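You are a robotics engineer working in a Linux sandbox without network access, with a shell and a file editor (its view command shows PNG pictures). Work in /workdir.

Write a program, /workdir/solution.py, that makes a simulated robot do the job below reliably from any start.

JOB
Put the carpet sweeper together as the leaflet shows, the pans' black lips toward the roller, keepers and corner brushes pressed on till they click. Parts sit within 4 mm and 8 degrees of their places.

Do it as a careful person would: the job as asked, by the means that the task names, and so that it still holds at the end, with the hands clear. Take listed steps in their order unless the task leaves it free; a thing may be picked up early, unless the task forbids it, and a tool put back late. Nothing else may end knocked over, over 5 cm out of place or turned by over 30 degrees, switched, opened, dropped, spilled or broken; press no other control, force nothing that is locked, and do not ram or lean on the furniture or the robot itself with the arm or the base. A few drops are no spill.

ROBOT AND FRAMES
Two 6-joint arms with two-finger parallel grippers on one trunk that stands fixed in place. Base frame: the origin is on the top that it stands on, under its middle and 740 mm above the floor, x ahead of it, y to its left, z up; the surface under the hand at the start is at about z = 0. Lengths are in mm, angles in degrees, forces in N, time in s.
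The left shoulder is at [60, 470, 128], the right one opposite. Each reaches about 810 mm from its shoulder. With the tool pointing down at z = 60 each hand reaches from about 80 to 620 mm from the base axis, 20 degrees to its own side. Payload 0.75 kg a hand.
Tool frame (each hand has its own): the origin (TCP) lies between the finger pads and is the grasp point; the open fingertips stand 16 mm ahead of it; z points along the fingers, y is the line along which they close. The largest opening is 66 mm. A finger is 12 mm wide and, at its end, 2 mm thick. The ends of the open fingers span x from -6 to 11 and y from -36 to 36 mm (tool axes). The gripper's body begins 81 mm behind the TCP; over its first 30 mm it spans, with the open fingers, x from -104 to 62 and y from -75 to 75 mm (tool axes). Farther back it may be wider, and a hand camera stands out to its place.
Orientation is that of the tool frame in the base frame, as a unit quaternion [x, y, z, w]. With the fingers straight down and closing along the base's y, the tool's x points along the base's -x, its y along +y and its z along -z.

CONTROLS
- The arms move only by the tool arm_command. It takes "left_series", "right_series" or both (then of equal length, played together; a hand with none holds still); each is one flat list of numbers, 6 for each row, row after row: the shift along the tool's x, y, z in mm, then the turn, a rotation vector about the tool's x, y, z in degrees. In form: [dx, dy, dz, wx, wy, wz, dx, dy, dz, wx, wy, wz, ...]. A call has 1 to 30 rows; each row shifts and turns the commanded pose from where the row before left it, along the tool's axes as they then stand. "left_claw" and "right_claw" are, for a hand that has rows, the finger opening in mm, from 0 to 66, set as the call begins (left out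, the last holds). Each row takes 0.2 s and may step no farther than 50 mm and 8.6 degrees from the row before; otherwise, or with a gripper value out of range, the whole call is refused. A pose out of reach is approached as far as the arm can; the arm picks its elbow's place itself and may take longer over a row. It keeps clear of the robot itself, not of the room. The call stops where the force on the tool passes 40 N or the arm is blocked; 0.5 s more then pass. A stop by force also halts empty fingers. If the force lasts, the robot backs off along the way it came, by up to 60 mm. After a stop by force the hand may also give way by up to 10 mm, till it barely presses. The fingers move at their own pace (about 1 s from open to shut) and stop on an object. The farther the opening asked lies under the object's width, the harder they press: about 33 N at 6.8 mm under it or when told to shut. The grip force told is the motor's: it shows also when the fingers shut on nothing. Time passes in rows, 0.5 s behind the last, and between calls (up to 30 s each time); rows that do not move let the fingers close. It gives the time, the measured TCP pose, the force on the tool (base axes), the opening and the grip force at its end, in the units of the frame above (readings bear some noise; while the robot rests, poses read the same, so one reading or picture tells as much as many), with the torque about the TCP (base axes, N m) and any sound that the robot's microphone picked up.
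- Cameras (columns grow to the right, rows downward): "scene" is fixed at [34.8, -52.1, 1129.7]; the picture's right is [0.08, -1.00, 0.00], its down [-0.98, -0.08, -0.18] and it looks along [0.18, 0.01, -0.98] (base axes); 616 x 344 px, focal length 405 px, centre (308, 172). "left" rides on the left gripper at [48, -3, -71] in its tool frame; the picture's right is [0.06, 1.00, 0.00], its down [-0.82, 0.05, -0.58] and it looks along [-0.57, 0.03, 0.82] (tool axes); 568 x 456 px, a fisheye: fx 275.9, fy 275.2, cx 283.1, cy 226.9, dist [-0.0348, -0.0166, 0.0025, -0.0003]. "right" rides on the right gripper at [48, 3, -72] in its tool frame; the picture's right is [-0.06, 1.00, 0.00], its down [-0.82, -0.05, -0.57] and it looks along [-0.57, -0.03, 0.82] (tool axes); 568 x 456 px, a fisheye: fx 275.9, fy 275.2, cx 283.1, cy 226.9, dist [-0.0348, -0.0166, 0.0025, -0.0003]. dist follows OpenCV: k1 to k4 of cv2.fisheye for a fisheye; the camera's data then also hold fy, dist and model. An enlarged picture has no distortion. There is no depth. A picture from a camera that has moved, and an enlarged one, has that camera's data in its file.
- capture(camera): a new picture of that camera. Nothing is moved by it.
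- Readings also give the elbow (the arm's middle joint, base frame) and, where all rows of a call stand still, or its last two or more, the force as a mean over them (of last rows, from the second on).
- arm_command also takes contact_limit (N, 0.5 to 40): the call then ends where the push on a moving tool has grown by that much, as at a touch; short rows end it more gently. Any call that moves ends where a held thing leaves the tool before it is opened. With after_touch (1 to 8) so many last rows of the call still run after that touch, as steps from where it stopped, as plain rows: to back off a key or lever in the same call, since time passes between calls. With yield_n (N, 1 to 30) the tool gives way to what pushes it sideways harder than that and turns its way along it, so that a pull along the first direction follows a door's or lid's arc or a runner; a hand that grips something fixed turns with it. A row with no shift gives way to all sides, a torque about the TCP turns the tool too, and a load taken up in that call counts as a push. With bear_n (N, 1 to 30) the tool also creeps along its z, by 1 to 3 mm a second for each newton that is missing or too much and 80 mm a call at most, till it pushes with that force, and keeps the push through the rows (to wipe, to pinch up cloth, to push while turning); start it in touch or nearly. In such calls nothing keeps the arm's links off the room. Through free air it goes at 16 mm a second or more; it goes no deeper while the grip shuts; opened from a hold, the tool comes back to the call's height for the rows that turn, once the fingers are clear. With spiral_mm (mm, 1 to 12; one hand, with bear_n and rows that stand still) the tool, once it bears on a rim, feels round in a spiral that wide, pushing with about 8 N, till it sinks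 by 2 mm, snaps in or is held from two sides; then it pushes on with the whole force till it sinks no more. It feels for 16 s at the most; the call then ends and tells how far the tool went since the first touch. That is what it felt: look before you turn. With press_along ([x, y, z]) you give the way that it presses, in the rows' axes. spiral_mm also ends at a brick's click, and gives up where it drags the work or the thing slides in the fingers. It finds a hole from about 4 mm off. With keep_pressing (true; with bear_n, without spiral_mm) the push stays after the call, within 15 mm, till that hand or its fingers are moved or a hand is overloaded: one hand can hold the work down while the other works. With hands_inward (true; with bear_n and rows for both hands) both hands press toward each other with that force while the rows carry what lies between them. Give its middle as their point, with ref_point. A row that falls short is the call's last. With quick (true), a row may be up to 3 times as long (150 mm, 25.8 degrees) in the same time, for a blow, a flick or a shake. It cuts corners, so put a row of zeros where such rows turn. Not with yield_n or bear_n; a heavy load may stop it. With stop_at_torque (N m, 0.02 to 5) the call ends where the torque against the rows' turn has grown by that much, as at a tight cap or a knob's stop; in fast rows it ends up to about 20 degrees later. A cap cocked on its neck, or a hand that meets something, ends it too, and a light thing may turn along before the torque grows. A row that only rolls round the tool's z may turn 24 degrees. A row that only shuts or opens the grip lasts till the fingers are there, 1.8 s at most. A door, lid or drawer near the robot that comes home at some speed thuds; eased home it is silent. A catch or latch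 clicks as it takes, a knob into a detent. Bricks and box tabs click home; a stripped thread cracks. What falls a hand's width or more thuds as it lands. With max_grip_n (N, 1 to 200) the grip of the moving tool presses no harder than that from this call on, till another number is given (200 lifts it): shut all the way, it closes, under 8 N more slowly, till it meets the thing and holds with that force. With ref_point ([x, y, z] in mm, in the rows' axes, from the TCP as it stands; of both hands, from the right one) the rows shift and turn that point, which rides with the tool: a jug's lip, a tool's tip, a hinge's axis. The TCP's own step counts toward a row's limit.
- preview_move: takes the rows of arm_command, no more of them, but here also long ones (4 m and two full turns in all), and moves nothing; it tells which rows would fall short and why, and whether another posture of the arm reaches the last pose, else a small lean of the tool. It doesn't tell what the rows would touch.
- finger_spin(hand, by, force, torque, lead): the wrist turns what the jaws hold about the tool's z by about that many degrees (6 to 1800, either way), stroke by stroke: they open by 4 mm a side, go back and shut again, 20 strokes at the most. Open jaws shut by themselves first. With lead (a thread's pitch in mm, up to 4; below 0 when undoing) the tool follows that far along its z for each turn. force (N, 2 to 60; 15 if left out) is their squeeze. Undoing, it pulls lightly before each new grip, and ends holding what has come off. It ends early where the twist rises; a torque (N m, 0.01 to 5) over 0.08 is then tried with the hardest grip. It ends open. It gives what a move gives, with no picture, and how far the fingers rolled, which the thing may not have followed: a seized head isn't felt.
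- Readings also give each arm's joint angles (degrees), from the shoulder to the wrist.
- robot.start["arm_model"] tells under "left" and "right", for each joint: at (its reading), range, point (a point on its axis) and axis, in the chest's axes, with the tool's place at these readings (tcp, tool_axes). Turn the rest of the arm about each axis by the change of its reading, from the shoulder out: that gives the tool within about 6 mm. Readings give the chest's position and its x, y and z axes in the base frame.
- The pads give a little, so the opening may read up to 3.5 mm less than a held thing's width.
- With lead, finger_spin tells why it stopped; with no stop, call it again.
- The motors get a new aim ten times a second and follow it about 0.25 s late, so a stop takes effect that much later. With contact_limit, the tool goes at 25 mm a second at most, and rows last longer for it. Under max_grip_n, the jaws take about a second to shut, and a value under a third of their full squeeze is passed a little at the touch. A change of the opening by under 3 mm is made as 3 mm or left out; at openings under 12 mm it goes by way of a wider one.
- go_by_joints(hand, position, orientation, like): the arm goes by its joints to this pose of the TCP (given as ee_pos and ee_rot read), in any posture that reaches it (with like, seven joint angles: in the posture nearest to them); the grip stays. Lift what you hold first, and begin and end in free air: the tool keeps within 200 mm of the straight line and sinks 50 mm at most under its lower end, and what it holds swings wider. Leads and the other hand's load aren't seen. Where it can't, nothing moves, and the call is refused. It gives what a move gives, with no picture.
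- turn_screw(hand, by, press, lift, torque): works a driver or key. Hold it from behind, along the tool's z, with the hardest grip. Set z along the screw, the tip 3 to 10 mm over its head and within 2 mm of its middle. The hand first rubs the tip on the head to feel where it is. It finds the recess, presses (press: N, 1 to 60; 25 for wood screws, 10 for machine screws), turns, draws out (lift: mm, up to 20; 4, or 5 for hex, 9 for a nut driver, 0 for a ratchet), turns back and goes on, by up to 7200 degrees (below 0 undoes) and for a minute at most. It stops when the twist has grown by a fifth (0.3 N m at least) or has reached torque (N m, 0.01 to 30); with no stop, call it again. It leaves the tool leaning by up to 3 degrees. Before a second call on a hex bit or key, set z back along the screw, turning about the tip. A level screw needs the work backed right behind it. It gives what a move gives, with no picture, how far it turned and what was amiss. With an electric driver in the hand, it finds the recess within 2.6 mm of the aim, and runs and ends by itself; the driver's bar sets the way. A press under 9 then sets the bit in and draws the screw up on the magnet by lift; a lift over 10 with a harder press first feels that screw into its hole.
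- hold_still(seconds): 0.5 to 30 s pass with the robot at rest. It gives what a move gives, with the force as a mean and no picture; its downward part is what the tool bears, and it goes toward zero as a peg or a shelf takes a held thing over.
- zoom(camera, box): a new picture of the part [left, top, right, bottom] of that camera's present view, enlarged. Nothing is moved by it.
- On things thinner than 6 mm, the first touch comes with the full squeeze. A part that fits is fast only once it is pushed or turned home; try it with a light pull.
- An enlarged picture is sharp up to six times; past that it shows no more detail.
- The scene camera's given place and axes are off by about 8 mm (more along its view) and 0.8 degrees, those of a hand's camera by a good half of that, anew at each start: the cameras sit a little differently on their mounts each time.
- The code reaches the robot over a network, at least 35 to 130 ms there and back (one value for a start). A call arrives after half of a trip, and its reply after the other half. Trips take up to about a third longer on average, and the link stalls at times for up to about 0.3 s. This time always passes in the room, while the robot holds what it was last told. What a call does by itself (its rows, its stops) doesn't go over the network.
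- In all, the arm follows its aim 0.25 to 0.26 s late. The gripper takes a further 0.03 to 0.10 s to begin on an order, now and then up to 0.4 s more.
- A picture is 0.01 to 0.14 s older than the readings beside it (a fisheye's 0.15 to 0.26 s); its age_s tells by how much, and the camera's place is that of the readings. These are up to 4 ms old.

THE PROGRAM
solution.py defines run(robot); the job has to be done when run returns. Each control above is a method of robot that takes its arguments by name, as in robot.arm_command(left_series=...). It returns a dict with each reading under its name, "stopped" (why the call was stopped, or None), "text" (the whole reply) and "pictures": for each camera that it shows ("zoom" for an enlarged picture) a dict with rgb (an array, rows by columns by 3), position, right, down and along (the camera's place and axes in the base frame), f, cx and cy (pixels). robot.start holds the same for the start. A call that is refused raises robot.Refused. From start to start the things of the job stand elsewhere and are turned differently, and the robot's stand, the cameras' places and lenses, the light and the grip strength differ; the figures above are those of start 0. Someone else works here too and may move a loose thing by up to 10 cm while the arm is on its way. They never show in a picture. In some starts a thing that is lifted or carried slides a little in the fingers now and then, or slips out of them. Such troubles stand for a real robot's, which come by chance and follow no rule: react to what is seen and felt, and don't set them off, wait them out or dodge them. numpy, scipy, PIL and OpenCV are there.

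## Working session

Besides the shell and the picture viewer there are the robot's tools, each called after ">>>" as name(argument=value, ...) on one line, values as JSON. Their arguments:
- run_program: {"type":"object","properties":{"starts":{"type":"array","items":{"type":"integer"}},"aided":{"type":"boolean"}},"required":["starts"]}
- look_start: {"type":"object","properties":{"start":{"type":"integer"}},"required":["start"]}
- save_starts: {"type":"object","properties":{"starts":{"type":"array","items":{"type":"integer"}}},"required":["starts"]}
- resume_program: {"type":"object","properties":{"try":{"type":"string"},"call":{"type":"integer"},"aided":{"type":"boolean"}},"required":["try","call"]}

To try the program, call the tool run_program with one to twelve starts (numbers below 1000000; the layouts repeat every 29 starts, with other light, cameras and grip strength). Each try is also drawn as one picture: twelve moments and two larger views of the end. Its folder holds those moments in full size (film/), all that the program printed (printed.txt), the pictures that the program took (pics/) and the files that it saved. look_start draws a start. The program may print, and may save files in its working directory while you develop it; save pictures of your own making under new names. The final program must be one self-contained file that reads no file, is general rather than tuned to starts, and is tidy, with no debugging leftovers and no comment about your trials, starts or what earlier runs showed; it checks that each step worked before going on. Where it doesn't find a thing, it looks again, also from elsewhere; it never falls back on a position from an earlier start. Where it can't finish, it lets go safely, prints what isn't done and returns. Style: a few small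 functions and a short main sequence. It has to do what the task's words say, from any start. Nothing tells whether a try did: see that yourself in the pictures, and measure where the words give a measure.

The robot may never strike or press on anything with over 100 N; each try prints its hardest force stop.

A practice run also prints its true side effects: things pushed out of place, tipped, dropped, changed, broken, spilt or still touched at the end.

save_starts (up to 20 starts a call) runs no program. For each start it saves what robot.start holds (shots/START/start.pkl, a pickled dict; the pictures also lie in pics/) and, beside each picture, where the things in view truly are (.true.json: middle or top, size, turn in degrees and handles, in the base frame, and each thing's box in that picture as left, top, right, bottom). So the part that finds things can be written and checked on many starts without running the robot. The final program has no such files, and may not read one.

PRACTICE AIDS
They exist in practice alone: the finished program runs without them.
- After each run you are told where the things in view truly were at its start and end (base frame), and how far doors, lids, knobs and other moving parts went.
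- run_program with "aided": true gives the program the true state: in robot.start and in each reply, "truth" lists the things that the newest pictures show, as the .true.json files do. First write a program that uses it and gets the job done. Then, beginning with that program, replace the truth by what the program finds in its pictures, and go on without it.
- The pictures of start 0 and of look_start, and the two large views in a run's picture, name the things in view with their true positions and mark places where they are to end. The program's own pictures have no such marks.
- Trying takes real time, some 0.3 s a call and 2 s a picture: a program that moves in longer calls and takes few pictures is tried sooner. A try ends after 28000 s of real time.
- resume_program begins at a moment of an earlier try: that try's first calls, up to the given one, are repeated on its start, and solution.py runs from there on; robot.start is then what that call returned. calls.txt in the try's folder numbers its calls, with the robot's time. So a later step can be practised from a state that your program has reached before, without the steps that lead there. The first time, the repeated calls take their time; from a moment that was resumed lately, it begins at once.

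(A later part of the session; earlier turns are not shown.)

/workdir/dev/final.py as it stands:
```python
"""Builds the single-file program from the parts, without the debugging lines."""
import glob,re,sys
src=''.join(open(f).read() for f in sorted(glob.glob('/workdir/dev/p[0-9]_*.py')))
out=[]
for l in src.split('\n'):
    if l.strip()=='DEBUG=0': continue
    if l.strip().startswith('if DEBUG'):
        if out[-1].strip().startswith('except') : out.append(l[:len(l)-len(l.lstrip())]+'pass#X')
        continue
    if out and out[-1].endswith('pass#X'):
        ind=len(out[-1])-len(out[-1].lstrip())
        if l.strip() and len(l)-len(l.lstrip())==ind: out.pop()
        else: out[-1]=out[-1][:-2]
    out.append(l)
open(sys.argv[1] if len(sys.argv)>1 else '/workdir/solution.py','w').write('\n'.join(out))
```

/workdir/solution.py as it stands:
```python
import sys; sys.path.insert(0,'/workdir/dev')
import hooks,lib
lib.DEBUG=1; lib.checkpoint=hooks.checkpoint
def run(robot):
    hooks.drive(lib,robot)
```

```bash
cd /workdir/dev; cat p7*.py p8*.py
```

```text
# ---------------------------------------------------------------- finding the parts

CELL, CORNER, EXTENT = 2.0, np.array([-120.0, -740.0]), np.array([820.0, 1400.0])  # the mapped part of the table
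GRID = np.moveaxis(np.mgrid[:EXTENT[0]:CELL, :EXTENT[1]:CELL, :1], 0, -1)[:, :, 0] + [*CORNER, 0]
LOOK_ALIKE = {"dark": ("dark", "bristles", "rubber"), "olive": ("olive", "yellow")}


@dataclasses.dataclass(eq=False)
class Part:
    kind: Kind
    pose: np.ndarray
    seat: int = None  # which of its kind's seats it lies in
    clicked: bool = False
    astray: bool = False  # whether it has to be looked for near that pose


def from_above(views, colour, level):
    """How much of a colour the views show at each cell of the table; the view from most nearly above counts most."""
    points, total, weights = (GRID + np.multiply.outer(level, UP)).reshape(-1, 3), 0, 1e-5
    for view in views:
        clear = 1 - silhouette(view, view.hidden)
        clear[int(0.66 * len(clear)):] = 0
        pixels = view.pixels(points)
        weight = (unit(view.pose[:3, 3] - points)[:, 2] ** 24 * view.shows(pixels)).reshape(GRID.shape[:2])
        pixels = pixels.reshape(*weight.shape, 2)
        weight *= sample(cv2.erode(clear, np.ones((11, 11))), pixels)
        total, weights = total + weight * sample(view.colour(colour), pixels), weights + weight
    return (total / weights).astype(np.float32)


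def painted(size, outlines):
    """A mask with the convex hull of each set of points (column, row) filled in."""
    mask = np.zeros(size, np.uint8)
    for points in outlines:
        cv2.fillConvexPoly(mask, cv2.convexHull((8 * points).clip(-3e4, 3e4).astype(np.int32)), 1, shift=3)
    return mask


def silhouette(view, things):
    solids = [apply(pose, points) for shape, pose, _ in things for points in shape.solids]
    return painted(view.size[::-1], map(view.pixels, solids))


def footprint(kind, pose, half=56):
    """The patch of colour which a part in this pose makes from above, cell by cell."""
    cells = np.moveaxis(np.mgrid[-half:half + 1, -half:half + 1, -1:0], 0, -1).reshape(-1, 3) * CELL
    mask = kind.shape.shows(kind.colour, apply(inv(pose), cells), apply(inv(pose), 1000 * UP))
    return mask.reshape(2 * half + 1, -1).astype(np.float32), cells[mask, :2].mean(0)


def patches(kind, colours):
    """Where a map of its colour looks like a kind of part, clearest first: for each place the poses to try."""
    best, trials = -1, []
    for rest in kind.rests:
        _, middle = footprint(kind, rest)
        poses = [turn(z=yaw) @ shift(*-middle) @ rest for yaw in range(0, 180, 5 if kind.long else 20)]
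        masks = [footprint(kind, pose)[0] for pose in poses]
        rings = [cv2.dilate(mask, np.ones((9, 9))) - mask for mask in masks]
        answers = np.array([cv2.filter2D(colours, -1, a / a.sum() - b / b.sum()) for a, b in zip(masks, rings)])
        best = np.maximum(best, answers.max(0))
        flips = (0, 180) if kind is PAN or rest is not kind.rests[0] else (0,)
        trials += [(answers.argmax(0), turn(z=flip) @ poses) for flip in flips]
    peaks = map(tuple, np.argwhere((best == ndimage.maximum_filter(best, 21)) & (best > 0.15)))
    for cell in sorted(peaks, key=lambda cell: -best[cell]):
        yield [shift(*GRID[cell]) @ poses[which[cell]] for which, poses in trials]


def best_views(views, point, count=2):
    """The views that show a point from nearest."""
    def shown(view):
        clear = not any(s.hides(apply(inv(at), [point]), apply(inv(at), view.pose[:3, 3]), 5)[0]
                        for s, at, _ in view.hidden)
        return clear and view.shows(view.pixels([point]), 15)[0]
    return sorted(filter(shown, views), key=lambda view: norm(view.pose[:3, 3] - point))[:count]


def likeness(kind, pose, views, housing):
    """How well the pixels of a part's colour go along with those that it should cover in the views (up to 1)."""
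    seen, drawn = [0, 1, 0, 1], [0, 0, 1, 1]
    for view in views:
        near = cv2.dilate(silhouette(view, [(kind.shape, pose, 0)]), np.ones((9, 9))) > silhouette(view, view.hidden)
        pixels, eye = np.argwhere(near)[::near.sum() // 2000 + 1], view.pose[:3, 3]
        far = eye + 1000 * view.rays(pixels[:, ::-1])
        covered = HOUSING.crossings(apply(inv(housing), far), apply(inv(housing), eye)).max(1)
        seen += list(view.colour(kind.colour)[tuple(pixels.T)])
        drawn += list(kind.shape.shows(kind.colour, apply(inv(pose), far), apply(inv(pose), eye), covered))
    return np.corrcoef(seen, drawn)[0, 1]


def recognise(bench, kind, poses, views):
    """How well a part of this kind explains a patch, and the pose in which it does so best."""
    views, best = best_views(views, poses[0][:3, 3]), (0.0, poses[0])
    on_housing = bench.over_housing(poses[0][:3, 3])
    heights, moves, turns = ((6, 26, 46), (7, 7, 8), (7, 7, 6)) if on_housing else ((4,), (5, 5, 0.8), (1, 1, 4))
    others = bench.things() if on_housing else ()
    for guess in (shift(z=height) @ pose for pose in poses for height in heights):
        pose, share = fit(kind.shape, guess, kind.spread(guess, moves, turns), views, others)
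        score = share * likeness(kind, pose, views, bench.housing)
        if score > best[0]:
            best = score, pose
    return best


def spot(bench, kind, views):
    """Adds the missing parts of a kind that the views show to the bench; gives other places that have its colour."""
    known = [apply(part.pose, points) for part in bench.parts for points in part.kind.shape.solids
             if part.kind.colour in LOOK_ALIKE.get(kind.colour, [kind.colour])]
    taken = painted(GRID.shape[:2], [(points[:, :2] - CORNER)[:, ::-1] / CELL for points in known])
    colours = from_above(views, kind.colour, kind.level + 25 * bench.over_housing(GRID))
    colours *= 1 - cv2.dilate(taken, np.ones((7, 7)))
    places = (poses for poses in patches(kind, colours) if bench.may_lie_at(poses[0][:3, 3]))
    others = []
    for poses in itertools.islice(places, 16):
        if len(bench.of(kind)) == len(kind.seats):
            break
        if all(norm(poses[0][:2, 3] - part.pose[:2, 3]) > 20 for part in bench.of(kind)):
            score, pose = recognise(bench, kind, poses, views)
            if DEBUG: print(' spot', kind.name, round(float(score), 2), pose[:3, 3].round().tolist())
            if score > 0.3 and all(norm(pose[:2, 3] - part.pose[:2, 3]) > 20 for part in bench.of(kind)):
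                bench.parts.append(Part(kind, pose))
            elif all(norm(pose[:2, 3] - other[:2, 3]) > 80 for other in others):
                others.append(pose)
    return others


# ---------------------------------------------------------------- finding a part that has fallen, however it lies

GRAIN = 2.5
SPACE = np.moveaxis(np.mgrid[-150:151:GRAIN, -150:151:GRAIN, -10:121:GRAIN], 0, -1)  # cells round a point of the table


def colour_votes(bench, colour, views, cells):
    """For each cell in space, how well the views agree that it has a colour which no known thing accounts for."""
    known = [apply(pose, points) for shape, pose, _ in bench.things()
             for points, paint in zip(shape.solids, shape.paints) if paint in LOOK_ALIKE.get(colour, [colour])]
    votes = 0
    for view in views:
        unsure = painted(view.size[::-1], map(view.pixels, known)) | silhouette(view, view.hidden)
        image = np.where(cv2.dilate(unsure, np.ones((5, 5))), np.float32(0.35), view.colour(colour))
        pixels = view.pixels(cells.reshape(-1, 3))
        votes += np.where(view.shows(pixels), sample(image, pixels.reshape(len(cells), -1, 2)).ravel(), 0.2)
    above = cells[..., 2] > bench.relief().ground(cells) - 3
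    return above * (votes.reshape(above.shape) / len(views)) ** 2


def clues(kind):
    """For each colour of a part, its main one first: points just inside of its edges, and points beside them."""
    shape = kind.shape
    edges = {paint: shape.colour == paint for paint in (kind.colour, *shape.paints) if paint != "steel"}
    if kind is BRUSH:
        edges["green"] = shape.p[:, 2] < 2
    for paint, which in edges.items():
        i = RNG.choice(np.flatnonzero(which & ~shape.marked), 100)
        yield paint, shape.p[i] + np.multiply.outer([-1, 6], unit(shape.a[i] + shape.b[i]))


def random_poses(kind, votes, cells, count=6000):
    """Poses in or across the clusters of votes."""
    chance = np.maximum(votes - ndimage.uniform_filter(votes, 21), 1e-6).ravel() ** 2
    a, b = RNG.choice(cells.reshape(-1, 3), (2, count), p=chance / chance.sum())
    along = unit(b - a + 1e-3)
    side = unit(np.cross(along, RNG.normal(size=a.shape)))
    poses = np.tile(np.eye(4), (count, 1, 1))
    poses[:, :3] = np.stack([side, along, np.cross(side, along), (a + b) / 2 if kind.long else a], -1)
    return poses


def distinct(kind, poses, worth, apart, count):
    """The poses of most worth, leaving out each that is like a better one."""
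    marks = (poses[:, :3] * [0, 40 * (kind.round_about != 2), 40 * (kind.round_about != 1), 1]).reshape(len(poses), -1)
    order, chosen = np.argsort(-worth), []
    while len(order) and len(chosen) < count:
        chosen.append(order[0])
        order = order[norm(marks[order] - marks[order[0]]) > apart]
    return poses[chosen], worth[chosen]


def likely_poses(kind, evidence, cells):
    """Poses in which a part's colours cover the votes for them; many random ones climb, and the best are kept."""
    def worth_of(poses):
        total = 0
        for field, probes in fields:
            points = probes[:, None] @ poses[:, :3, :3].swapaxes(1, 2) + poses[:, None, :3, 3]
            index = ((points - cells[0, 0, 0]) / GRAIN).round().astype(int).clip(0, np.array(field.shape) - 1)
            inside, beside = field[tuple(np.moveaxis(index, -1, 0))].mean(-1)
            total += inside - beside / 2
        return total

    poses = random_poses(kind, evidence[0][0], cells)
    for blur, stride, apart, count in ((2, 6, 6, 1000), (1.2, 3, 10, 300), (0.7, 1.5, 15, 100)):
        fields = [(ndimage.gaussian_filter(votes, blur), probes) for votes, probes in evidence]
        poses, worth = distinct(kind, poses, worth_of(poses), apart, count)
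        for _ in range(30):
            moves, turns = RNG.normal(size=(2, len(poses), 3)) * RNG.uniform(0.2, 1.2, (2, len(poses), 1)) * stride
            tried = poses.copy()
            tried[:, :3, 3] += moves
            tried[:, :3, :3] @= Rotation.from_rotvec(turns * ([3, 8, 3] if kind.long else 6), degrees=True).as_matrix()
            better = (value := worth_of(tried)) > worth
            poses[better], worth[better] = tried[better], value[better]
    return distinct(kind, poses, worth, 20, 16)[0]


def locate(bench, kind, views, point, guesses):
    """How well a part of this kind that is not yet known shows near a point, and its pose."""
    def fitted(guess):
        pose, share = fit(kind.shape, guess, kind.spread(guess, (4, 4, 4), (8, 8, 8)), views, bench.things())
        return 0.0 if bench.lying_at(kind, pose) else share * likeness(kind, pose, views, bench.housing), pose

    cells, found = SPACE + point * [1, 1, 0], [*map(fitted, guesses)]
    evidence = [(colour_votes(bench, paint, views, cells), probes) for paint, probes in clues(kind)]
    for _ in range(2):
        found += map(fitted, [*likely_poses(kind, evidence, cells), *likely_poses(kind, evidence[:1], cells)])
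        _, pose = max(found, key=score_of)
        found += [fitted(pose @ turn(z=flip) @ turn(y=roll)) for flip in (0, 180) for roll in range(0, 360, 30)]
        if max(map(score_of, found)) > 0.5:
            break
    return max(found, key=score_of)
DEBUG=0


# ---------------------------------------------------------------- choosing grips and ways

class Relief:
    """How high things stand over each square millimetre of the table, and within three margins round it."""

    MARGINS = ((1, 100.0), (3, 1.0), (8, 0.4))  # each with the cost of coming that near

    def __init__(self, solids, wall):
        heights, self.wall = np.zeros(EXTENT.astype(int), np.float32), wall
        slices = [(z, points[points[:, 2] > z - 1]) for points in solids for z in np.unique(points[:, 2].round())]
        for z, points in sorted(slices, key=lambda piece: piece[0]):
            outline = cv2.convexHull((8 * (points[:, :2] - CORNER))[:, ::-1].astype(np.int32))
            cv2.fillConvexPoly(heights, outline, z, shift=3)
        discs = (cv2.getStructuringElement(cv2.MORPH_ELLIPSE, (2 * m - 1,) * 2) for m, _ in self.MARGINS)
        self.heights = [cv2.dilate(heights, disc) + min(m, 2) - 1 for disc, (m, _) in zip(discs, self.MARGINS)]

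    @staticmethod
    def cell(points):
        return tuple(np.moveaxis((points[..., :2] - CORNER).round().clip(0, EXTENT - 1).astype(int), -1, 0))

    def ground(self, points):
        return self.heights[0][self.cell(points)]

    def crowding(self, points):
        """The cost of having clouds of points where they are; far out it counts on walls."""
        (x, y, z), cell = np.moveaxis(points, -1, 0), self.cell(points)
        near = sum(cost * (z < heights[cell]).any(-1) for heights, (_, cost) in zip(self.heights, self.MARGINS))
        return near + np.maximum(np.maximum(x - self.wall, np.abs(y) - 560), 0).max(-1) / 25


def efforts(kind, holds, pose, relief, gap, failures=()):
    """For each arm and grip, what it costs to hold the part at this pose, and with which of the part's turns.

    It costs more to hold it much as it was held in one of the failures, each an arm's side and a tool pose."""
    tools = pose @ kind.turns[:, None] @ np.array([grip.tool for grip in holds])
    tilt = np.degrees(np.arccos(-tools[..., 2, 2].clip(-1, 1)))
    camera_height = tools[..., 2, :3] @ [48, 0, -71]
    cost = (tilt / 25) ** 2 + 100 * (tilt > 53) + (86 - camera_height) / 50 + [grip.cost for grip in holds]
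    cost += (tools[..., 2, 1] / 0.13) ** 2 + 100 * (np.abs(tools[..., 2, 1]) > 0.68)
    for i, j in np.argwhere(cost < 100):
        hand = hand_points(round(holds[j].width + 2 * gap), True)
        crowding = relief.crowding(apply(tools[i, j], hand))
        if crowding >= 100 and holds[j].cost >= SPARE:  # as a last resort the fingers' edges may graze something
            crowding = 30 + relief.crowding(apply(tools[i, j], hand * [0.65, 1, 1] + [1, 0, -1]))
        cost[i, j] += crowding
    cost = np.array([cost + strain(side, tools) for side in SIDE])
    for side, tool in failures:
        alike = np.exp(-(((tools - tool) / [0.6, 0.6, 0.6, 25]) ** 2).sum((-1, -2)))
        cost += np.multiply.outer([1 + (other == side) for other in SIDE], alike)
    return cost.min(1), cost.argmin(1)


def free_spots(kind, relief, wood):
    """Roomy poses for a part on bare table that both arms may reach, at all headings."""
    bare = wood & (relief.heights[0][::int(CELL), ::int(CELL)] < 2)
    room = CELL * cv2.distanceTransform(bare.astype(np.uint8), cv2.DIST_L2, 5)
    for rest, yaw in itertools.product(kind.layings, range(0, 360, 30)):
        places = RNG.uniform([90, -220], [280, 220], (150, 2))
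        outline = apply(turn(z=yaw) @ rest, kind.shape.p[::5])[:, :2]
        free = room[tuple(((places[:, None] + outline - CORNER) / CELL).astype(int).T)].min(0)
        worth = np.minimum(free, 45) - np.abs(places[:, 1]) / 6 - 100 * (free < 12)
        yield from (shift(*places[i]) @ turn(z=yaw) @ rest for i in np.argsort(-worth)[:2] if free[i] >= 12)


def easiest(relief, side, tools, costs, opening):
    """The one of the tool poses that costs least, strain and crowding counted in."""
    crowding = [relief.crowding(apply(tool, hand_points(opening))) for tool in tools]
    return tools[np.argmin(costs + crowding + strain(side, tools))]


def slants(point, leans):
    """Poses at a point with z pointing down, at all headings and these leans, and the cost of each lean."""
    yaws, leans = np.array(list(itertools.product(range(0, 360, 15), leans))).T
    return np.array([downward(point, yaw, lean) for yaw, lean in zip(yaws, leans)]), leans


Leg = collections.namedtuple("Leg", "side part grip goal landing final")
REGRIP = 4.0  # the cost of putting a part down on the way


def easiest_leg(bench, parts, holds, seat, failures):
    """The cost of the easiest way for one of the parts to a seat, over the table if need be, and its first leg."""
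    def links(take):
        return np.array([take[0] + put for put, _ in ends])

    kind, goals = parts[0].kind, [seat]
    starts = [efforts(kind, holds, part.pose, bench.relief(part), GAP, failures) for part in parts]
    cost, turns = efforts(kind, holds, seat, bench.relief(*parts), GAP / 3, failures)
    ends = [(cost + [100 * (grip.cost >= SPARE) for grip in holds], turns)]
    lands = [0]  # for each goal, the one in which the part ends when it is let go there
    if min(links(start).min() for start in starts) > REGRIP + 1:
        relief = bench.relief()
        goals += free_spots(kind, relief, bench.wood)
        tips = [(j, goal @ tip) for j, goal in enumerate(goals) if abs(goal[2, 2]) < 0.1 for tip in kind.tipped]
        lands = [*range(len(goals)), *(j for j, _ in tips)]
        goals += [goal for _, goal in tips]
        ends += [efforts(kind, holds, goal, relief, GAP) for goal in goals[1:]]
    between = np.array([links(ends[j]).min((1, 2)) for j in lands]) + REGRIP
    onward = np.r_[0, between[1:, 0]]
    onward = np.minimum(onward, (between + onward).min(1))
    total = np.array([links(start) for start in starts]) + onward[:, None, None]
    i, j, arm, g = np.unravel_index(total.argmin(), total.shape)
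    first, last = kind.turns[starts[i][1][arm, g]], kind.turns[ends[j][1][arm, g]]
    if DEBUG: print(' plan', list(SIDE)[arm], g, holds[g].width, 'cost', round(starts[i][0][arm,g],1), round(ends[j][0][arm,g],1), round(onward[j],1), 'to', unstep(goals[j]).round())
    grip, spin = holds[g]._replace(tool=first @ holds[g].tool), last @ inv(first)
    return total.min(), Leg(list(SIDE)[arm], parts[i], grip, goals[j] @ spin, goals[lands[j]] @ spin, j == 0)


def plan(bench, kind, seat, failures):
    """The next leg on the way to fill a seat; a part that lies on the housing goes first."""
    parts = [part for part in bench.loose(kind) if bench.over_housing(part.pose[:3, 3])] or bench.loose(kind)
    cost, leg = easiest_leg(bench, parts, kind.grips, bench.housing @ kind.seats[seat], failures)
    if cost > 2 * SPARE + 3 * REGRIP:
        holds = kind.grips + [grip for pinch in kind.pinches for grip in spare_grips(kind.shape, *pinch)]
        cost, leg = easiest_leg(bench, parts, holds, bench.housing @ kind.seats[seat], failures)
    if cost >= 100:
        leg.part.astray = True
        raise Setback(f"there is no way to take hold of the {kind.name} where it lies")
    return leg


def resting_place(bench, arm, origin):
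    """Where to leave the held part: on bare table if the grip allows it, else where it came from."""
    kind, relief, places = arm.load.kind, bench.relief(arm.load), [(20, origin)]
    for spot in free_spots(kind, relief, bench.wood):
        costs, turns = efforts(kind, [Grip(inv(arm.held), arm.opening())], spot, relief, GAP)
        mine = list(SIDE).index(arm.side), 0
        places.append((costs[mine], spot @ kind.turns[turns[mine]]))
    return min(places, key=lambda place: place[0])[1]
```

```bash
cd /workdir/dev; head -n 290 p9*.py
```

```text
# ---------------------------------------------------------------- the bench and looking about on it

TRAVEL, CARRY = 145.0, 85.0  # how high an empty hand and a load keep over the table
HOME = {side: downward([300, 470 * sign, 240]) for side, sign in SIDE.items()}
LOOKOUTS = [(480, 480), (480, 280), (480, 90), (290, 130), (70, 120), (70, 290), (280, 320), (260, 520)]


class Bench:
    """What is known of the things on the table, and the arms that work on them."""

    def __init__(self, robot):
        self.robot, self.arms = robot, {side: Arm(robot, side) for side in SIDE}
        self.housing, self.leaflet, self.parts, self.wood = None, None, [], None
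        self.scene_error = np.eye(4)  # from where the scene camera shows the housing to where the hands find it

    def of(self, kind):
        return [part for part in self.parts if part.kind is kind]

    def loose(self, kind):
        return [part for part in self.of(kind) if part.seat is None]

    def lying_at(self, kind, pose):
        return [part for part in self.of(kind) if norm(pose[:3, 3] - part.pose[:3, 3]) < (12 if kind.long else 19)]

    def in_seat(self, kind, seat):
        return next((part for part in self.of(kind) if part.seat == seat), None)

    def unfinished(self):
        """The seats that are still to be filled or pressed home, in the leaflet's order."""
        return [(kind, seat) for kind in KINDS for seat in range(len(kind.seats))
                if not (part := self.in_seat(kind, seat)) or kind.stud and not part.clicked]

    def over_housing(self, points):
        return (np.abs(apply(inv(self.housing), points)[..., :2]) < [110, 130]).all(-1)

    @staticmethod
    def may_lie_at(point):
        from_feet = min(norm(point[:2] - shoulder(side)[:2]) for side in SIDE)
        return from_feet > 108 and norm(point[:2]) > 50 and point[0] > -30

    def things(self, *left_out):
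        return [(HOUSING, self.housing, 0.3)] + [(p.kind.shape, p.pose, 1.0) for p in self.parts if p not in left_out]

    def relief(self, *left_out):
        solids = [apply(pose, points) for shape, pose, _ in self.things(*left_out) for points in shape.solids]
        solids += [apply(self.leaflet, strip) for strip in LEAFLET_ZONE]
        return Relief(solids + FIXTURES, self.leaflet[0, 3] + 200)

    def use(self, side):
        """Gives an arm, with the other one out of its way."""
        for other, arm in self.arms.items():
            if other != side and norm(unstep(inv(HOME[other]) @ arm.tool())) > 30:
                self.travel(arm, HOME[other])
        return self.arms.get(side)

    def nearer_arm(self, part):
        return self.use("left" if part.pose[1, 3] > 0 else "right")

    def travel(self, arm, goal, **options):
        """Goes up, across and down; by way of the free middle of the arm's side if the direct way is tight."""
        def lifted(pose):
            return within_reach(arm.side, shift(z=max(height - apply(pose, points)[:, 2].min(), 0)) @ pose)

        def across(*poses):
            path = [q for a, b in zip(poses, poses[1:]) for q in arm.route(a, b)]
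            tools = np.array([lifted(forward(arm.side, q)) for q in path])  # a load tilts as the wrist turns
            tightness = max(relief.crowding(apply(tool, points)) for tool in tools)
            return tightness + 0.1 * len(poses), list(joints_for(arm.side, tools).clip(*LIMITS))

        points, height = hand_points(OPEN), TRAVEL
        if arm.load:
            points, height = np.vstack([points, apply(arm.held, arm.load.kind.shape.p[::10])]), CARRY
        relief, up, over = self.relief(arm.load), lifted(arm.tool()), lifted(goal)
        middle = [shift(z=30) @ lifted(frame([260, 230 * SIDE[arm.side], 0], pose[:3, :3])) for pose in (up, over)]
        _, path = min((across(up, *via, over) for via in ([], middle[:1], middle[1:], middle)), key=score_of)
        arm.follow(arm.route(arm.tool(), up) + path + arm.route(over, goal), **options)

    def look_at(self, point, side, distance, slant=(0, 0)):
        """A hand's view of a point from above, as nearly as may be along a line of this slant."""
        sights, _ = slants(point, range(-30, 31, 10))
        tools = sights @ shift(z=-distance) @ turn(y=10) @ shift(-48, 0, 71)
        costs = (8 + 40 * norm(slant)) * norm(sights[:, :2, 2] - slant) ** 2 + 0.2 * tools[:, 0, 0]
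        arm = self.use(side)
        self.travel(arm, easiest(self.relief(), side, tools, costs, OPEN), opening=OPEN)
        return arm.look()

    def survey(self, wobble):
        """Views of the whole table."""
        places = [([x, y * SIDE[side], 20], side) for side in SIDE for x, y in LOOKOUTS]
        views = [self.look_at(place + RNG.uniform(-wobble, wobble, 3) * [1, 1, 0], side, 300) for place, side in places]
        self.wood = from_above(views, "wood", 0) > 0.5
        return views

    def look_round_about(self, point):
        """Views of a point from four sides."""
        side = "left" if point[1] > 0 else "right"
        ways = unit(np.array([[1, 1], [1, -1], [-1, -1], [-1, 1]]))
        return [self.look_at(point, side, 240, 0.5 * way) for way in ways]

    def follow_housing(self, view, rough=True):
        """Corrects the housing's pose by a hand's view; tells whether it shows there."""
        for spread in [[2, 2, 2, 0.4, 0.4, 0.7], [5, 5, 3, 0.7, 0.7, 2], [14, 14, 4, 0.7, 0.7, 4]][rough:]:
            pose, share = fit(HOUSING, self.housing, spread, [view], self.things()[1:], spread[0] > 2)
            if DEBUG: print('  housing', round(share,2), unstep(inv(self.housing)@pose).round(1))
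            if share > 0.65:
                self.move_housing(pose)
                return True
        return False

    def check_housing(self, views):
        """Makes sure where the housing is, by the scene camera if these views do not tell."""
        if not any(self.follow_housing(view) for view in best_views(views, self.housing[:3, 3], 4)):
            self.move_housing(self.housing_in_scene())

    def move_housing(self, pose):
        for part in self.parts:
            if part.seat is not None:
                part.pose = pose @ inv(self.housing) @ part.pose
        self.housing = pose

    def housing_in_scene(self):
        """Where the scene camera shows the housing; the hands draw back if they hide it."""
        for back in (0, 80):
            for arm in self.arms.values():
                arm.move(within_reach(arm.side, shift(z=max(200 - arm.tool()[2, 3], 0)) @ arm.tool()),
                         shift(-back / 2, SIDE[arm.side] * back / 2) @ HOME[arm.side])
            pose = find_housing(View(self.robot.capture(camera="scene")["pictures"]["scene"]))
            if pose is not None:
                return self.scene_error @ pose
        raise GiveUp("the housing was not found")


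def calibrate(bench):
    """Finds the housing and learns from it how far the arms' readings are off."""
    for arm in bench.arms.values():
        arm.tie()
    for _ in range(3):
        with contextlib.suppress(Setback):
            housing, sightings, fingers = bench.housing_in_scene(), [], {}
            for arm in bench.arms.values():
                seen, fingers[arm] = sight_housing(arm, housing)
                sightings += seen
                arm.move(HOME[arm.side])
            moved = norm(unstep(inv(housing) @ bench.housing_in_scene()))
            if DEBUG: print('moved', moved, len(sightings))
            if moved < 4 and len(sightings) > 1.5 * len(SIGHTS):
                bench.housing, misses = solve_offsets(sightings, fingers, housing)
                bench.leaflet = shift(*bench.housing[:2, 3] + [200, 0])
                if DEBUG: print('cal', misses.round(1))
                if np.median(misses) < 2.5:
                    bench.scene_error = bench.housing @ inv(housing)
                    return
    raise GiveUp("the hands' cameras do not agree on the housing")


# How far a part may be from where it is thought to be: shifts and turns.
ROUGHLY, NEARLY, CLOSELY = ((5, 5, 3), (0.7, 0.7, 3)), ((2, 2, 2.5), (0.5, 0.5, 1)), ((1.5, 1.5, 1.5), (0.4, 0.4, 0.7))
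SEATED, ASKEW = ((2, 2, 3), (2, 2, 2)), ((5, 5, 6), (7, 7, 7))
GRIPPED, SLID = ((1, 0.3, 1), (0.7, 1, 0.4)), ((6, 0.3, 6), (2, 12, 2))  # these two in the tool's axes


def sight(bench, part, views, doubt, wider=ASKEW, axes=np.eye(4)):
    """Corrects a part's pose by some views, searching wider if it matches poorly; tells whether it shows there."""
    kind, guess, best = part.kind, part.pose, 0.0
    least = 0.15 if bench.over_housing(guess[:3, 3]) else 0.3
    for moves, turns in (doubt, wider):
        spread = kind.spread(inv(axes) @ guess, moves, turns)
        pose, share = fit(kind.shape, guess, spread, views, bench.things(part), rough=moves[0] > 2)
        if DEBUG: print('  part', round(share,2), round(likeness(kind, pose, views, bench.housing),2), unstep(inv(guess)@pose).round(1))
        shaded = kind is PAN and share > 0.8  # a pan's inside is too dim to show white
        if share > max(0.5, best + 0.1) and (shaded or likeness(kind, pose, views, bench.housing) > least):
            part.pose, best = pose, share
        if best > 0.65:
            break
    return best > 0


def seat_of(bench, part, sideways, height, angle):
    """The seat in which the part lies, with neither end standing higher than this, or None."""
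    for seat, pose in enumerate(part.kind.seats):
        errors = [unstep(inv(bench.housing @ pose) @ part.pose @ spin) for spin in part.kind.turns]
        error = min(errors, key=lambda e: norm(e[3:]))
        rise = part.kind.rise(inv(bench.housing) @ part.pose) - pose[2, 3]
        if DEBUG and norm(error[:2]) < 20: print('  left', part.kind.name, seat, error.round(1))
        if norm(error[:2]) < sideways and -7 < rise < height and norm(error[3:] * part.kind.free) < angle:
            return seat
    return None


def plain_seat(bench, part, views):
    """The seat in which the views show the part beyond doubt, or None."""
    return seat_of(bench, part, 3, 4, 4) if sight(bench, part, views, SEATED) else None


def housing_views(bench, arm, point):
    """Views of a point of the housing from either side, each placed by the housing as it shows there."""
    point = apply(inv(bench.housing), point)
    for _ in range(2):
        views = []
        for sway in (-20, 20):
            bench.travel(arm, facing(arm.side, apply(bench.housing, point), 140, 10, sway), opening=OPEN)
            if bench.follow_housing(view := arm.look()):
                views.append(view.moved(inv(bench.housing)))
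        if len(views) == 2:
            return [view.moved(bench.housing) for view in views]
        bench.move_housing(bench.housing_in_scene())
    raise Setback("the housing does not show where it was")


def inspect(bench, arm, part):
    """Measures from two sides how a part lies in the housing."""
    views = housing_views(bench, arm, part.pose[:3, 3])
    if sight(bench, part, views, SEATED):
        part.seat = seat_of(bench, part, 4, 6, 6)
    elif part.seat is None or likeness(part.kind, part.pose, views, bench.housing) < 0.2:
        part.seat, part.clicked, part.astray = None, False, True


def inspect_all(bench, kinds):
    """Makes sure that the fitted parts of these kinds are still in their seats."""
    views = housing_views(bench, bench.use("left"), apply(bench.housing, [0, 0, 40]))
    fitted = [part for part in bench.parts if part.kind in kinds and part.seat is not None]
    for part in [part for part in fitted if plain_seat(bench, part, views) != part.seat]:
        inspect(bench, bench.nearer_arm(part), part)


def which_way_up(bench, part, views):
    """Takes a keeper to lie the other way up if that explains more edges, a brush if it explains what is green."""
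    def evidence(guess):
        shape, others = part.kind.shape, bench.things(part)
        pose, share = fit(shape, guess, part.kind.spread(guess, *ROUGHLY), views, others)
        sets = [edges for view in views if len((edges := Edges(shape, pose, view, others)).px)]
        if part.kind is KEEPER:
            return (share - 0.6) * sum(len(e.px) for e in sets)
        green = [sample(e.view.colour("green"), e.view.pixels(apply(pose, 0.85 * e.points))[None])[0] for e in sets]
        return sum(np.mean((0.5 - g) * e.points[:, 2]) for g, e in zip(green, sets))

    if part.kind.stud:
        if DEBUG: print('  way up', round(evidence(part.pose), 1), round(evidence(part.pose @ turn(y=180)), 1))
        part.pose = max(part.pose, part.pose @ turn(y=180), key=evidence)


def examine(bench, kind, point, guesses=()):
    """Looks from all sides for a part of this kind near a point, however it may lie, and adds it to the bench."""
    found = []
    for _ in range(2):
        views = bench.look_round_about(point * [1, 1, 0] + 30 * UP)
        if norm(point - bench.housing[:3, 3]) < 220:
            bench.check_housing(views)
        score, pose = locate(bench, kind, views, point, guesses)
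        if DEBUG: print(' examine', kind.name, point.round(), round(score, 2), unstep(pose).round(), bench.robot.n)
        found.append((score, pose, views))
        if norm(pose[:2, 3] - point[:2]) < 70 or score < 0.15:
            break
        point, guesses = pose[:3, 3], [pose]
    score, pose, views = max(found, key=score_of)
    if score > 0.27:
        bench.parts.append(part := Part(kind, pose))
        which_way_up(bench, part, views)
        if seat_of(bench, part, 8, 10, 10) is not None:
            inspect(bench, bench.nearer_arm(part), part)
            part.astray = False


def look_around(bench, sought, searches):
    """Finds the leaflet and the loose parts afresh; a kind that is sought is also looked for where its colour shows."""
    views = bench.survey(25 * min(searches, 2))
    bench.parts = [part for part in bench.parts if part.seat is not None]
    bench.check_housing(views)
    pose, share = fit(LEAFLET, bench.leaflet, [30, 30, 0.5, 0.2, 0.2, 1.5],
                      best_views(views, bench.leaflet[:3, 3], 4), bench.things())
    if DEBUG: print('leaflet', round(share,2), pose[:3,3].round())
    if share > 0.7:
        bench.leaflet = pose
    hints = {kind: spot(bench, kind, views) for kind in KINDS if len(bench.of(kind)) < len(kind.seats)}
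    for part in [part for part in bench.parts if part.seat is None and bench.over_housing(part.pose[:3, 3])]:
        inspect(bench, bench.nearer_arm(part), part)
    for pose in hints[sought][:2 + searches]:
        if not bench.loose(sought):
            examine(bench, sought, pose[:3, 3])


# ---------------------------------------------------------------- the work

def pick(bench, arm, part, grip):
    """Goes to the part by sight and takes hold of it."""
    def aim(view, doubt, failure):
        if not sight(bench, part, [view], doubt):
```

```bash
cd /workdir/dev; tail -n +291 p9*.py
```

```text
            raise Setback(f"the {name} {failure}")
        if any(other.seat is not None for other in bench.lying_at(part.kind, part.pose)):
            raise Setback(f"that {name} is one that has been fitted")
        if norm(unstep(inv(planned) @ part.pose)[3:]) > 12:
            part.astray = False
            raise Setback(f"the {name} lies otherwise than it seemed")
        return part.pose @ grip.tool

    name, planned, part.astray = part.kind.name, part.pose, True
    bench.travel(arm, within_reach(arm.side, planned @ grip.tool @ STANDOFF), opening=OPEN)
    which_way_up(bench, part, [view := arm.look()])
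    arm.move(aim(view, ROUGHLY, "is not where it was") @ shift(z=-50), opening=grip.width + 2 * GAP)
    arm.move(aim(arm.look(), NEARLY, "has been moved"), pace=10, rest=True, contact_limit=22)
    arm.settle(aim(arm.look(), CLOSELY, "is not between the fingers"), FINGERTIPS, 0.7)
    held = about(FINGERTIPS, turn(x=grip.roll)) @ inv(arm.tool()) @ part.pose
    arm.set_fingers(0)
    if DEBUG: print('  grip', arm.opening(), arm.reading[arm.side+'_grasp_force'], unstep(inv(held@grip.tool)).round(1))
    if not -0.1 * grip.width - 3 < (arm.opening() - grip.width) / (1 + (grip.cost >= SPARE)) < 2.5:
        raise Setback(f"the fingers missed the {name}")
    arm.load, arm.held, arm.heard = part, shift(y=-apply(held @ grip.tool, FINGERTIPS)[1]) @ held, ""
    part.astray = False


def check_hold(bench, arm):
    """Looks how the held part lies in the fingers now; gives the view."""
    if not arm.holds():
        raise Setback(f"the {arm.load.kind.name} slipped out of the fingers")
    view = arm.look()
    arm.load.pose = view.tool @ arm.held
    if DEBUG: print('  held', arm.opening())
    sight(bench, arm.load, [view], GRIPPED, SLID, view.tool)
    arm.held = inv(view.tool) @ arm.load.pose
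    return view


def let_go(arm):
    """Opens a little, so that the fingers do not wedge, and draws back to where the camera shows the part."""
    arm.load = None
    arm.set_fingers(np.clip(arm.opening() + GAP + 1, 12, OPEN))
    arm.move(within_reach(arm.side, arm.tool() @ shift(z=-30), 595), pace=10)
    arm.move(within_reach(arm.side, arm.tool() @ shift(10, 0, -55)), opening=OPEN)


def carry(bench, arm, pose):
    bench.travel(arm, within_reach(arm.side, pose @ inv(arm.held)))


def put_down(bench, arm, goal, landing):
    """Sets the held part down by touch, to be taken anew where it lands."""
    part = arm.load
    carry(bench, arm, shift(z=35) @ goal)
    check_hold(bench, arm)
    arm.move(shift(z=5) @ goal @ inv(arm.held), pace=8, rest=True)
    arm.lower((arm.tool() @ arm.held - goal)[2, 3] + 3, arm.held[:3, 3])
    part.pose = arm.tool() @ arm.held @ inv(goal) @ landing
    if DEBUG: print('  down', unstep(inv(landing)@part.pose).round(1), arm.reading[arm.side+'_force'])
    let_go(arm)
    part.astray = not sight(bench, part, [arm.look()], ROUGHLY)


def way_in(arm, seat):
    """The tool poses on a part's way into its seat.

    A comb or pan goes in with its near end first and is laid against that rail, so that the far end clears its own."""
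    kind, near = arm.load.kind, np.sign(apply(inv(seat), shoulder(arm.side))[1])
    stages = [(0, 0, 3, 0)]  # each: off the outer wall, towards the near rail, over the rim, and the tilt
    if kind in (COMB, PAN):
        stages = [(2, -2, 8, 4), (2, -2, -1, 4), (2, 3, -3, 4), (2, 3, -10, 2), (0, 0, -14, 0)]
    return [shift(z=kind.depth + z) @ seat @ shift(-x * (kind is PAN), near * y)
            @ about(-25 * UP, turn(x=-near * tilt)) @ inv(arm.held) for x, y, z, tilt in stages]


FEELERS = [(0, 0), (0, 0), (1.2, 0), (-1.2, 0), (0, 1.5), (0, -1.5)]  # the aim's offsets, try by try


def insert(bench, arm, seat):
    """Lowers the held part into its seat; where it stays on the rim, lifts it and aims anew."""
    kind = arm.load.kind

    def above(height, feeler=(0, 0)):
        return bench.housing @ shift(*feeler, height) @ seat

    def height():
        return (arm.tool() @ arm.held - above(0))[2, 3]

    near = False
    for feeler in FEELERS:
        if not near:
            carry(bench, arm, above(60))
            near = bench.follow_housing(check_hold(bench, arm))
        if near:
            arm.move(way_in(arm, above(1))[0], pace=10, rest=True)
            near = bench.follow_housing(check_hold(bench, arm), rough=False)
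        if not near:
            bench.move_housing(bench.housing_in_scene())
            continue
        hover, *stages = way_in(arm, above(0, feeler))
        if not arm.settle(hover, arm.held[:3, 3]):
            break
        if DEBUG: print('  hover', unstep(inv(above(0))@arm.tool()@arm.held).round(1))
        if stages:
            with contextlib.suppress(Setback):
                arm.move(*stages, pace=3, learn=False, contact_limit=10)
            if DEBUG: print('  led', unstep(inv(above(0))@arm.tool()@arm.held).round(1), arm.reading[arm.side+'_force'], arm.reading['stopped'])
        arm.lower(height() + 2, arm.held[:3, 3])
        if DEBUG: print('  down', unstep(inv(above(0))@arm.tool()@arm.held).round(1), arm.reading[arm.side+'_force'])
        if kind.stud and height() < kind.depth - 2.5:
            arm.press(14)
        bench.follow_housing(check_hold(bench, arm), rough=False)
        if DEBUG: print('  seat', unstep(inv(above(0))@arm.tool()@arm.held).round(1))
        rise = kind.rise(inv(bench.housing) @ arm.load.pose) - seat[2, 3]
        if rise < (4 if kind.stud else 6) or "snap" in arm.heard:
            return
    raise Setback(f"the {kind.name} does not go into its place")


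def check_seat(bench, arm, part):
    """Sees whether the part that has just been let go lies in a seat."""
    if bench.follow_housing(view := arm.look()):
        part.seat = plain_seat(bench, part, [view])
    if part.seat is None:
        inspect(bench, arm, part)
    if part.seat is None:
        raise Setback(f"the {part.kind.name} does not lie well in its place")


def press_home(bench, arm, part):
    """Presses on the part with the shut fingers, harder each time, till it clicks."""
    tools, leans = slants(apply(part.pose, part.kind.stud), range(-30, 31, 5))
    tools = np.array([tool @ shift(*-FINGERTIPS) @ shift(x=lean / 6) for tool, lean in zip(tools, leans)])
    roll = np.abs(joints_for(arm.side, tools)[:, 5] - arm.joints()[5])
    touch = easiest(bench.relief(part), arm.side, tools, (leans / 20) ** 2 + roll / 200, 0)
    above = within_reach(arm.side, shift(z=45) @ touch)
    for force in (18, 24, 30):
        arm.move(above, shift(z=7) @ touch, pace=15, opening=0, rest=True)
        arm.settle(shift(z=5) @ touch, FINGERTIPS, 0.8)
        arm.lower(7.9, FINGERTIPS)
        if DEBUG: print('  tips', offset(touch, arm.tool(), FINGERTIPS).round(1), arm.reading[arm.side+'_force'], touch[:3,2].round(2))
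        try:
            arm.press(force)
        finally:
            part.clicked = "snap" in arm.heard
        arm.move(above, pace=15)
        if part.clicked:
            return
    raise Setback(f"the {part.kind.name} does not click")


def bring(bench, leg, seat):
    """Carries out one leg of a part's way to its seat; a part that cannot get on is set aside."""
    part, arm, goal = leg.part, bench.use(leg.side), inv(bench.housing) @ leg.goal
    pick(bench, arm, part, leg.grip)
    origin = part.pose
    try:
        arm.move(shift(z=45) @ arm.tool(), pace=10)
        if not leg.final:
            return put_down(bench, arm, leg.goal, leg.landing)
        insert(bench, arm, goal)
    except Setback:
        if arm.holds():
            place = resting_place(bench, arm, origin)
            put_down(bench, arm, place, place)
        raise
    if part.kind.stud and "snap" in arm.heard:
        part.seat, part.clicked = seat, True
    let_go(arm)
    if not part.clicked:
        check_seat(bench, arm, part)
    if part.kind.stud:
        press_home(bench, arm, part)


def draw_back(bench):
    """Takes the hands away from whatever they were doing; a load is first lowered onto what is below it."""
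    for arm in bench.arms.values():
        with contextlib.suppress(Setback):
            if arm.load:
                arm.load.pose, arm.load.astray = arm.tool() @ arm.held, True
                if arm.holds():
                    arm.lower(arm.tool()[2, 3], FINGERTIPS)
            if arm.asked < OPEN:
                let_go(arm)


def fill_seat(bench, kind, seat):
    """Fits a part into a seat; after a setback it tries another grip, and looks about if the part is lost."""
    failures, searches = [], 0
    for _ in range(30):
        if (kind, seat) not in bench.unfinished():
            return
        if DEBUG: print(kind.name, seat, bench.robot.n); checkpoint(bench)
        tools = []
        try:
            if part := next((part for part in bench.loose(kind) if part.astray), None):
                bench.parts.remove(part)
                examine(bench, kind, part.pose[:3, 3], [part.pose])
            elif part := bench.in_seat(kind, seat):
                inspect(bench, arm := bench.nearer_arm(part), part)
                if bench.in_seat(kind, seat):
                    arm.heard = ""
                    press_home(bench, arm, part)
            elif bench.loose(kind):
                leg, searches = plan(bench, kind, seat, failures), 0
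                tools = [(leg.side, pose @ leg.grip.tool) for pose in (leg.part.pose, leg.goal)]
                bring(bench, leg, seat)
            elif searches < 4:
                searches += 1
                look_around(bench, kind, searches - 1)
            else:
                raise GiveUp(f"a {kind.name} was not found")
        except Setback as why:
            print(f"{kind.name}: {why}; trying again")
            draw_back(bench)
            failures += tools
    raise GiveUp(f"a {kind.name} would not go into its place")


def assemble(bench, kinds, unsecured):
    """Fills the seats of these kinds in order, then makes sure that no unsecured part has come out meanwhile."""
    for _ in range(3):
        for kind, seat in bench.unfinished():
            if kind in kinds:
                fill_seat(bench, kind, seat)
        if DEBUG: print('inspect', bench.robot.n); checkpoint(bench)
        with contextlib.suppress(Setback):
            inspect_all(bench, unsecured)
            if not any(kind in kinds for kind, _ in bench.unfinished()):
                return
    raise GiveUp("the parts do not stay in their places")


def run(robot):
    bench = Bench(robot)
    try:
        calibrate(bench)
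        assemble(bench, KINDS[:-1], unsecured=[ROLLER, COMB, PAN, WHEEL])
        assemble(bench, KINDS, unsecured=[PAN])
    except (GiveUp, robot.Refused) as why:
        print(f"Stopped: {why}")
    with contextlib.suppress(Setback, robot.Refused):
        draw_back(bench)
        if bench.housing is not None:
            bench.use(None)
    left = [f"{kind.name} {seat + 1}" for kind, seat in bench.unfinished()]
    print("Not done: " + ", ".join(left) if left else "The sweeper is put together.")
```

```bash
cd /workdir/dev; python final.py; cd ..; python -m py_compile solution.py && echo ok; awk 'length>120' solution.py | wc -l; grep -n -i -E "debug|checkpoint|print\(" solution.py; wc -l solution.py; python -m pyflakes solution.py 2>&1 | head; cp solution.py dev/single_048.py
```

```text
ok
0
968:def footprint(kind, pose, half=56):
979:        _, middle = footprint(kind, rest)
981:        masks = [footprint(kind, pose)[0] for pose in poses]
1755:            print(f"{kind.name}: {why}; trying again")
1781:        print(f"Stopped: {why}")
1787:    print("Not done: " + ", ".join(left) if left else "The sweeper is put together.")
1787 solution.py
python3.13: No module named pyflakes
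```

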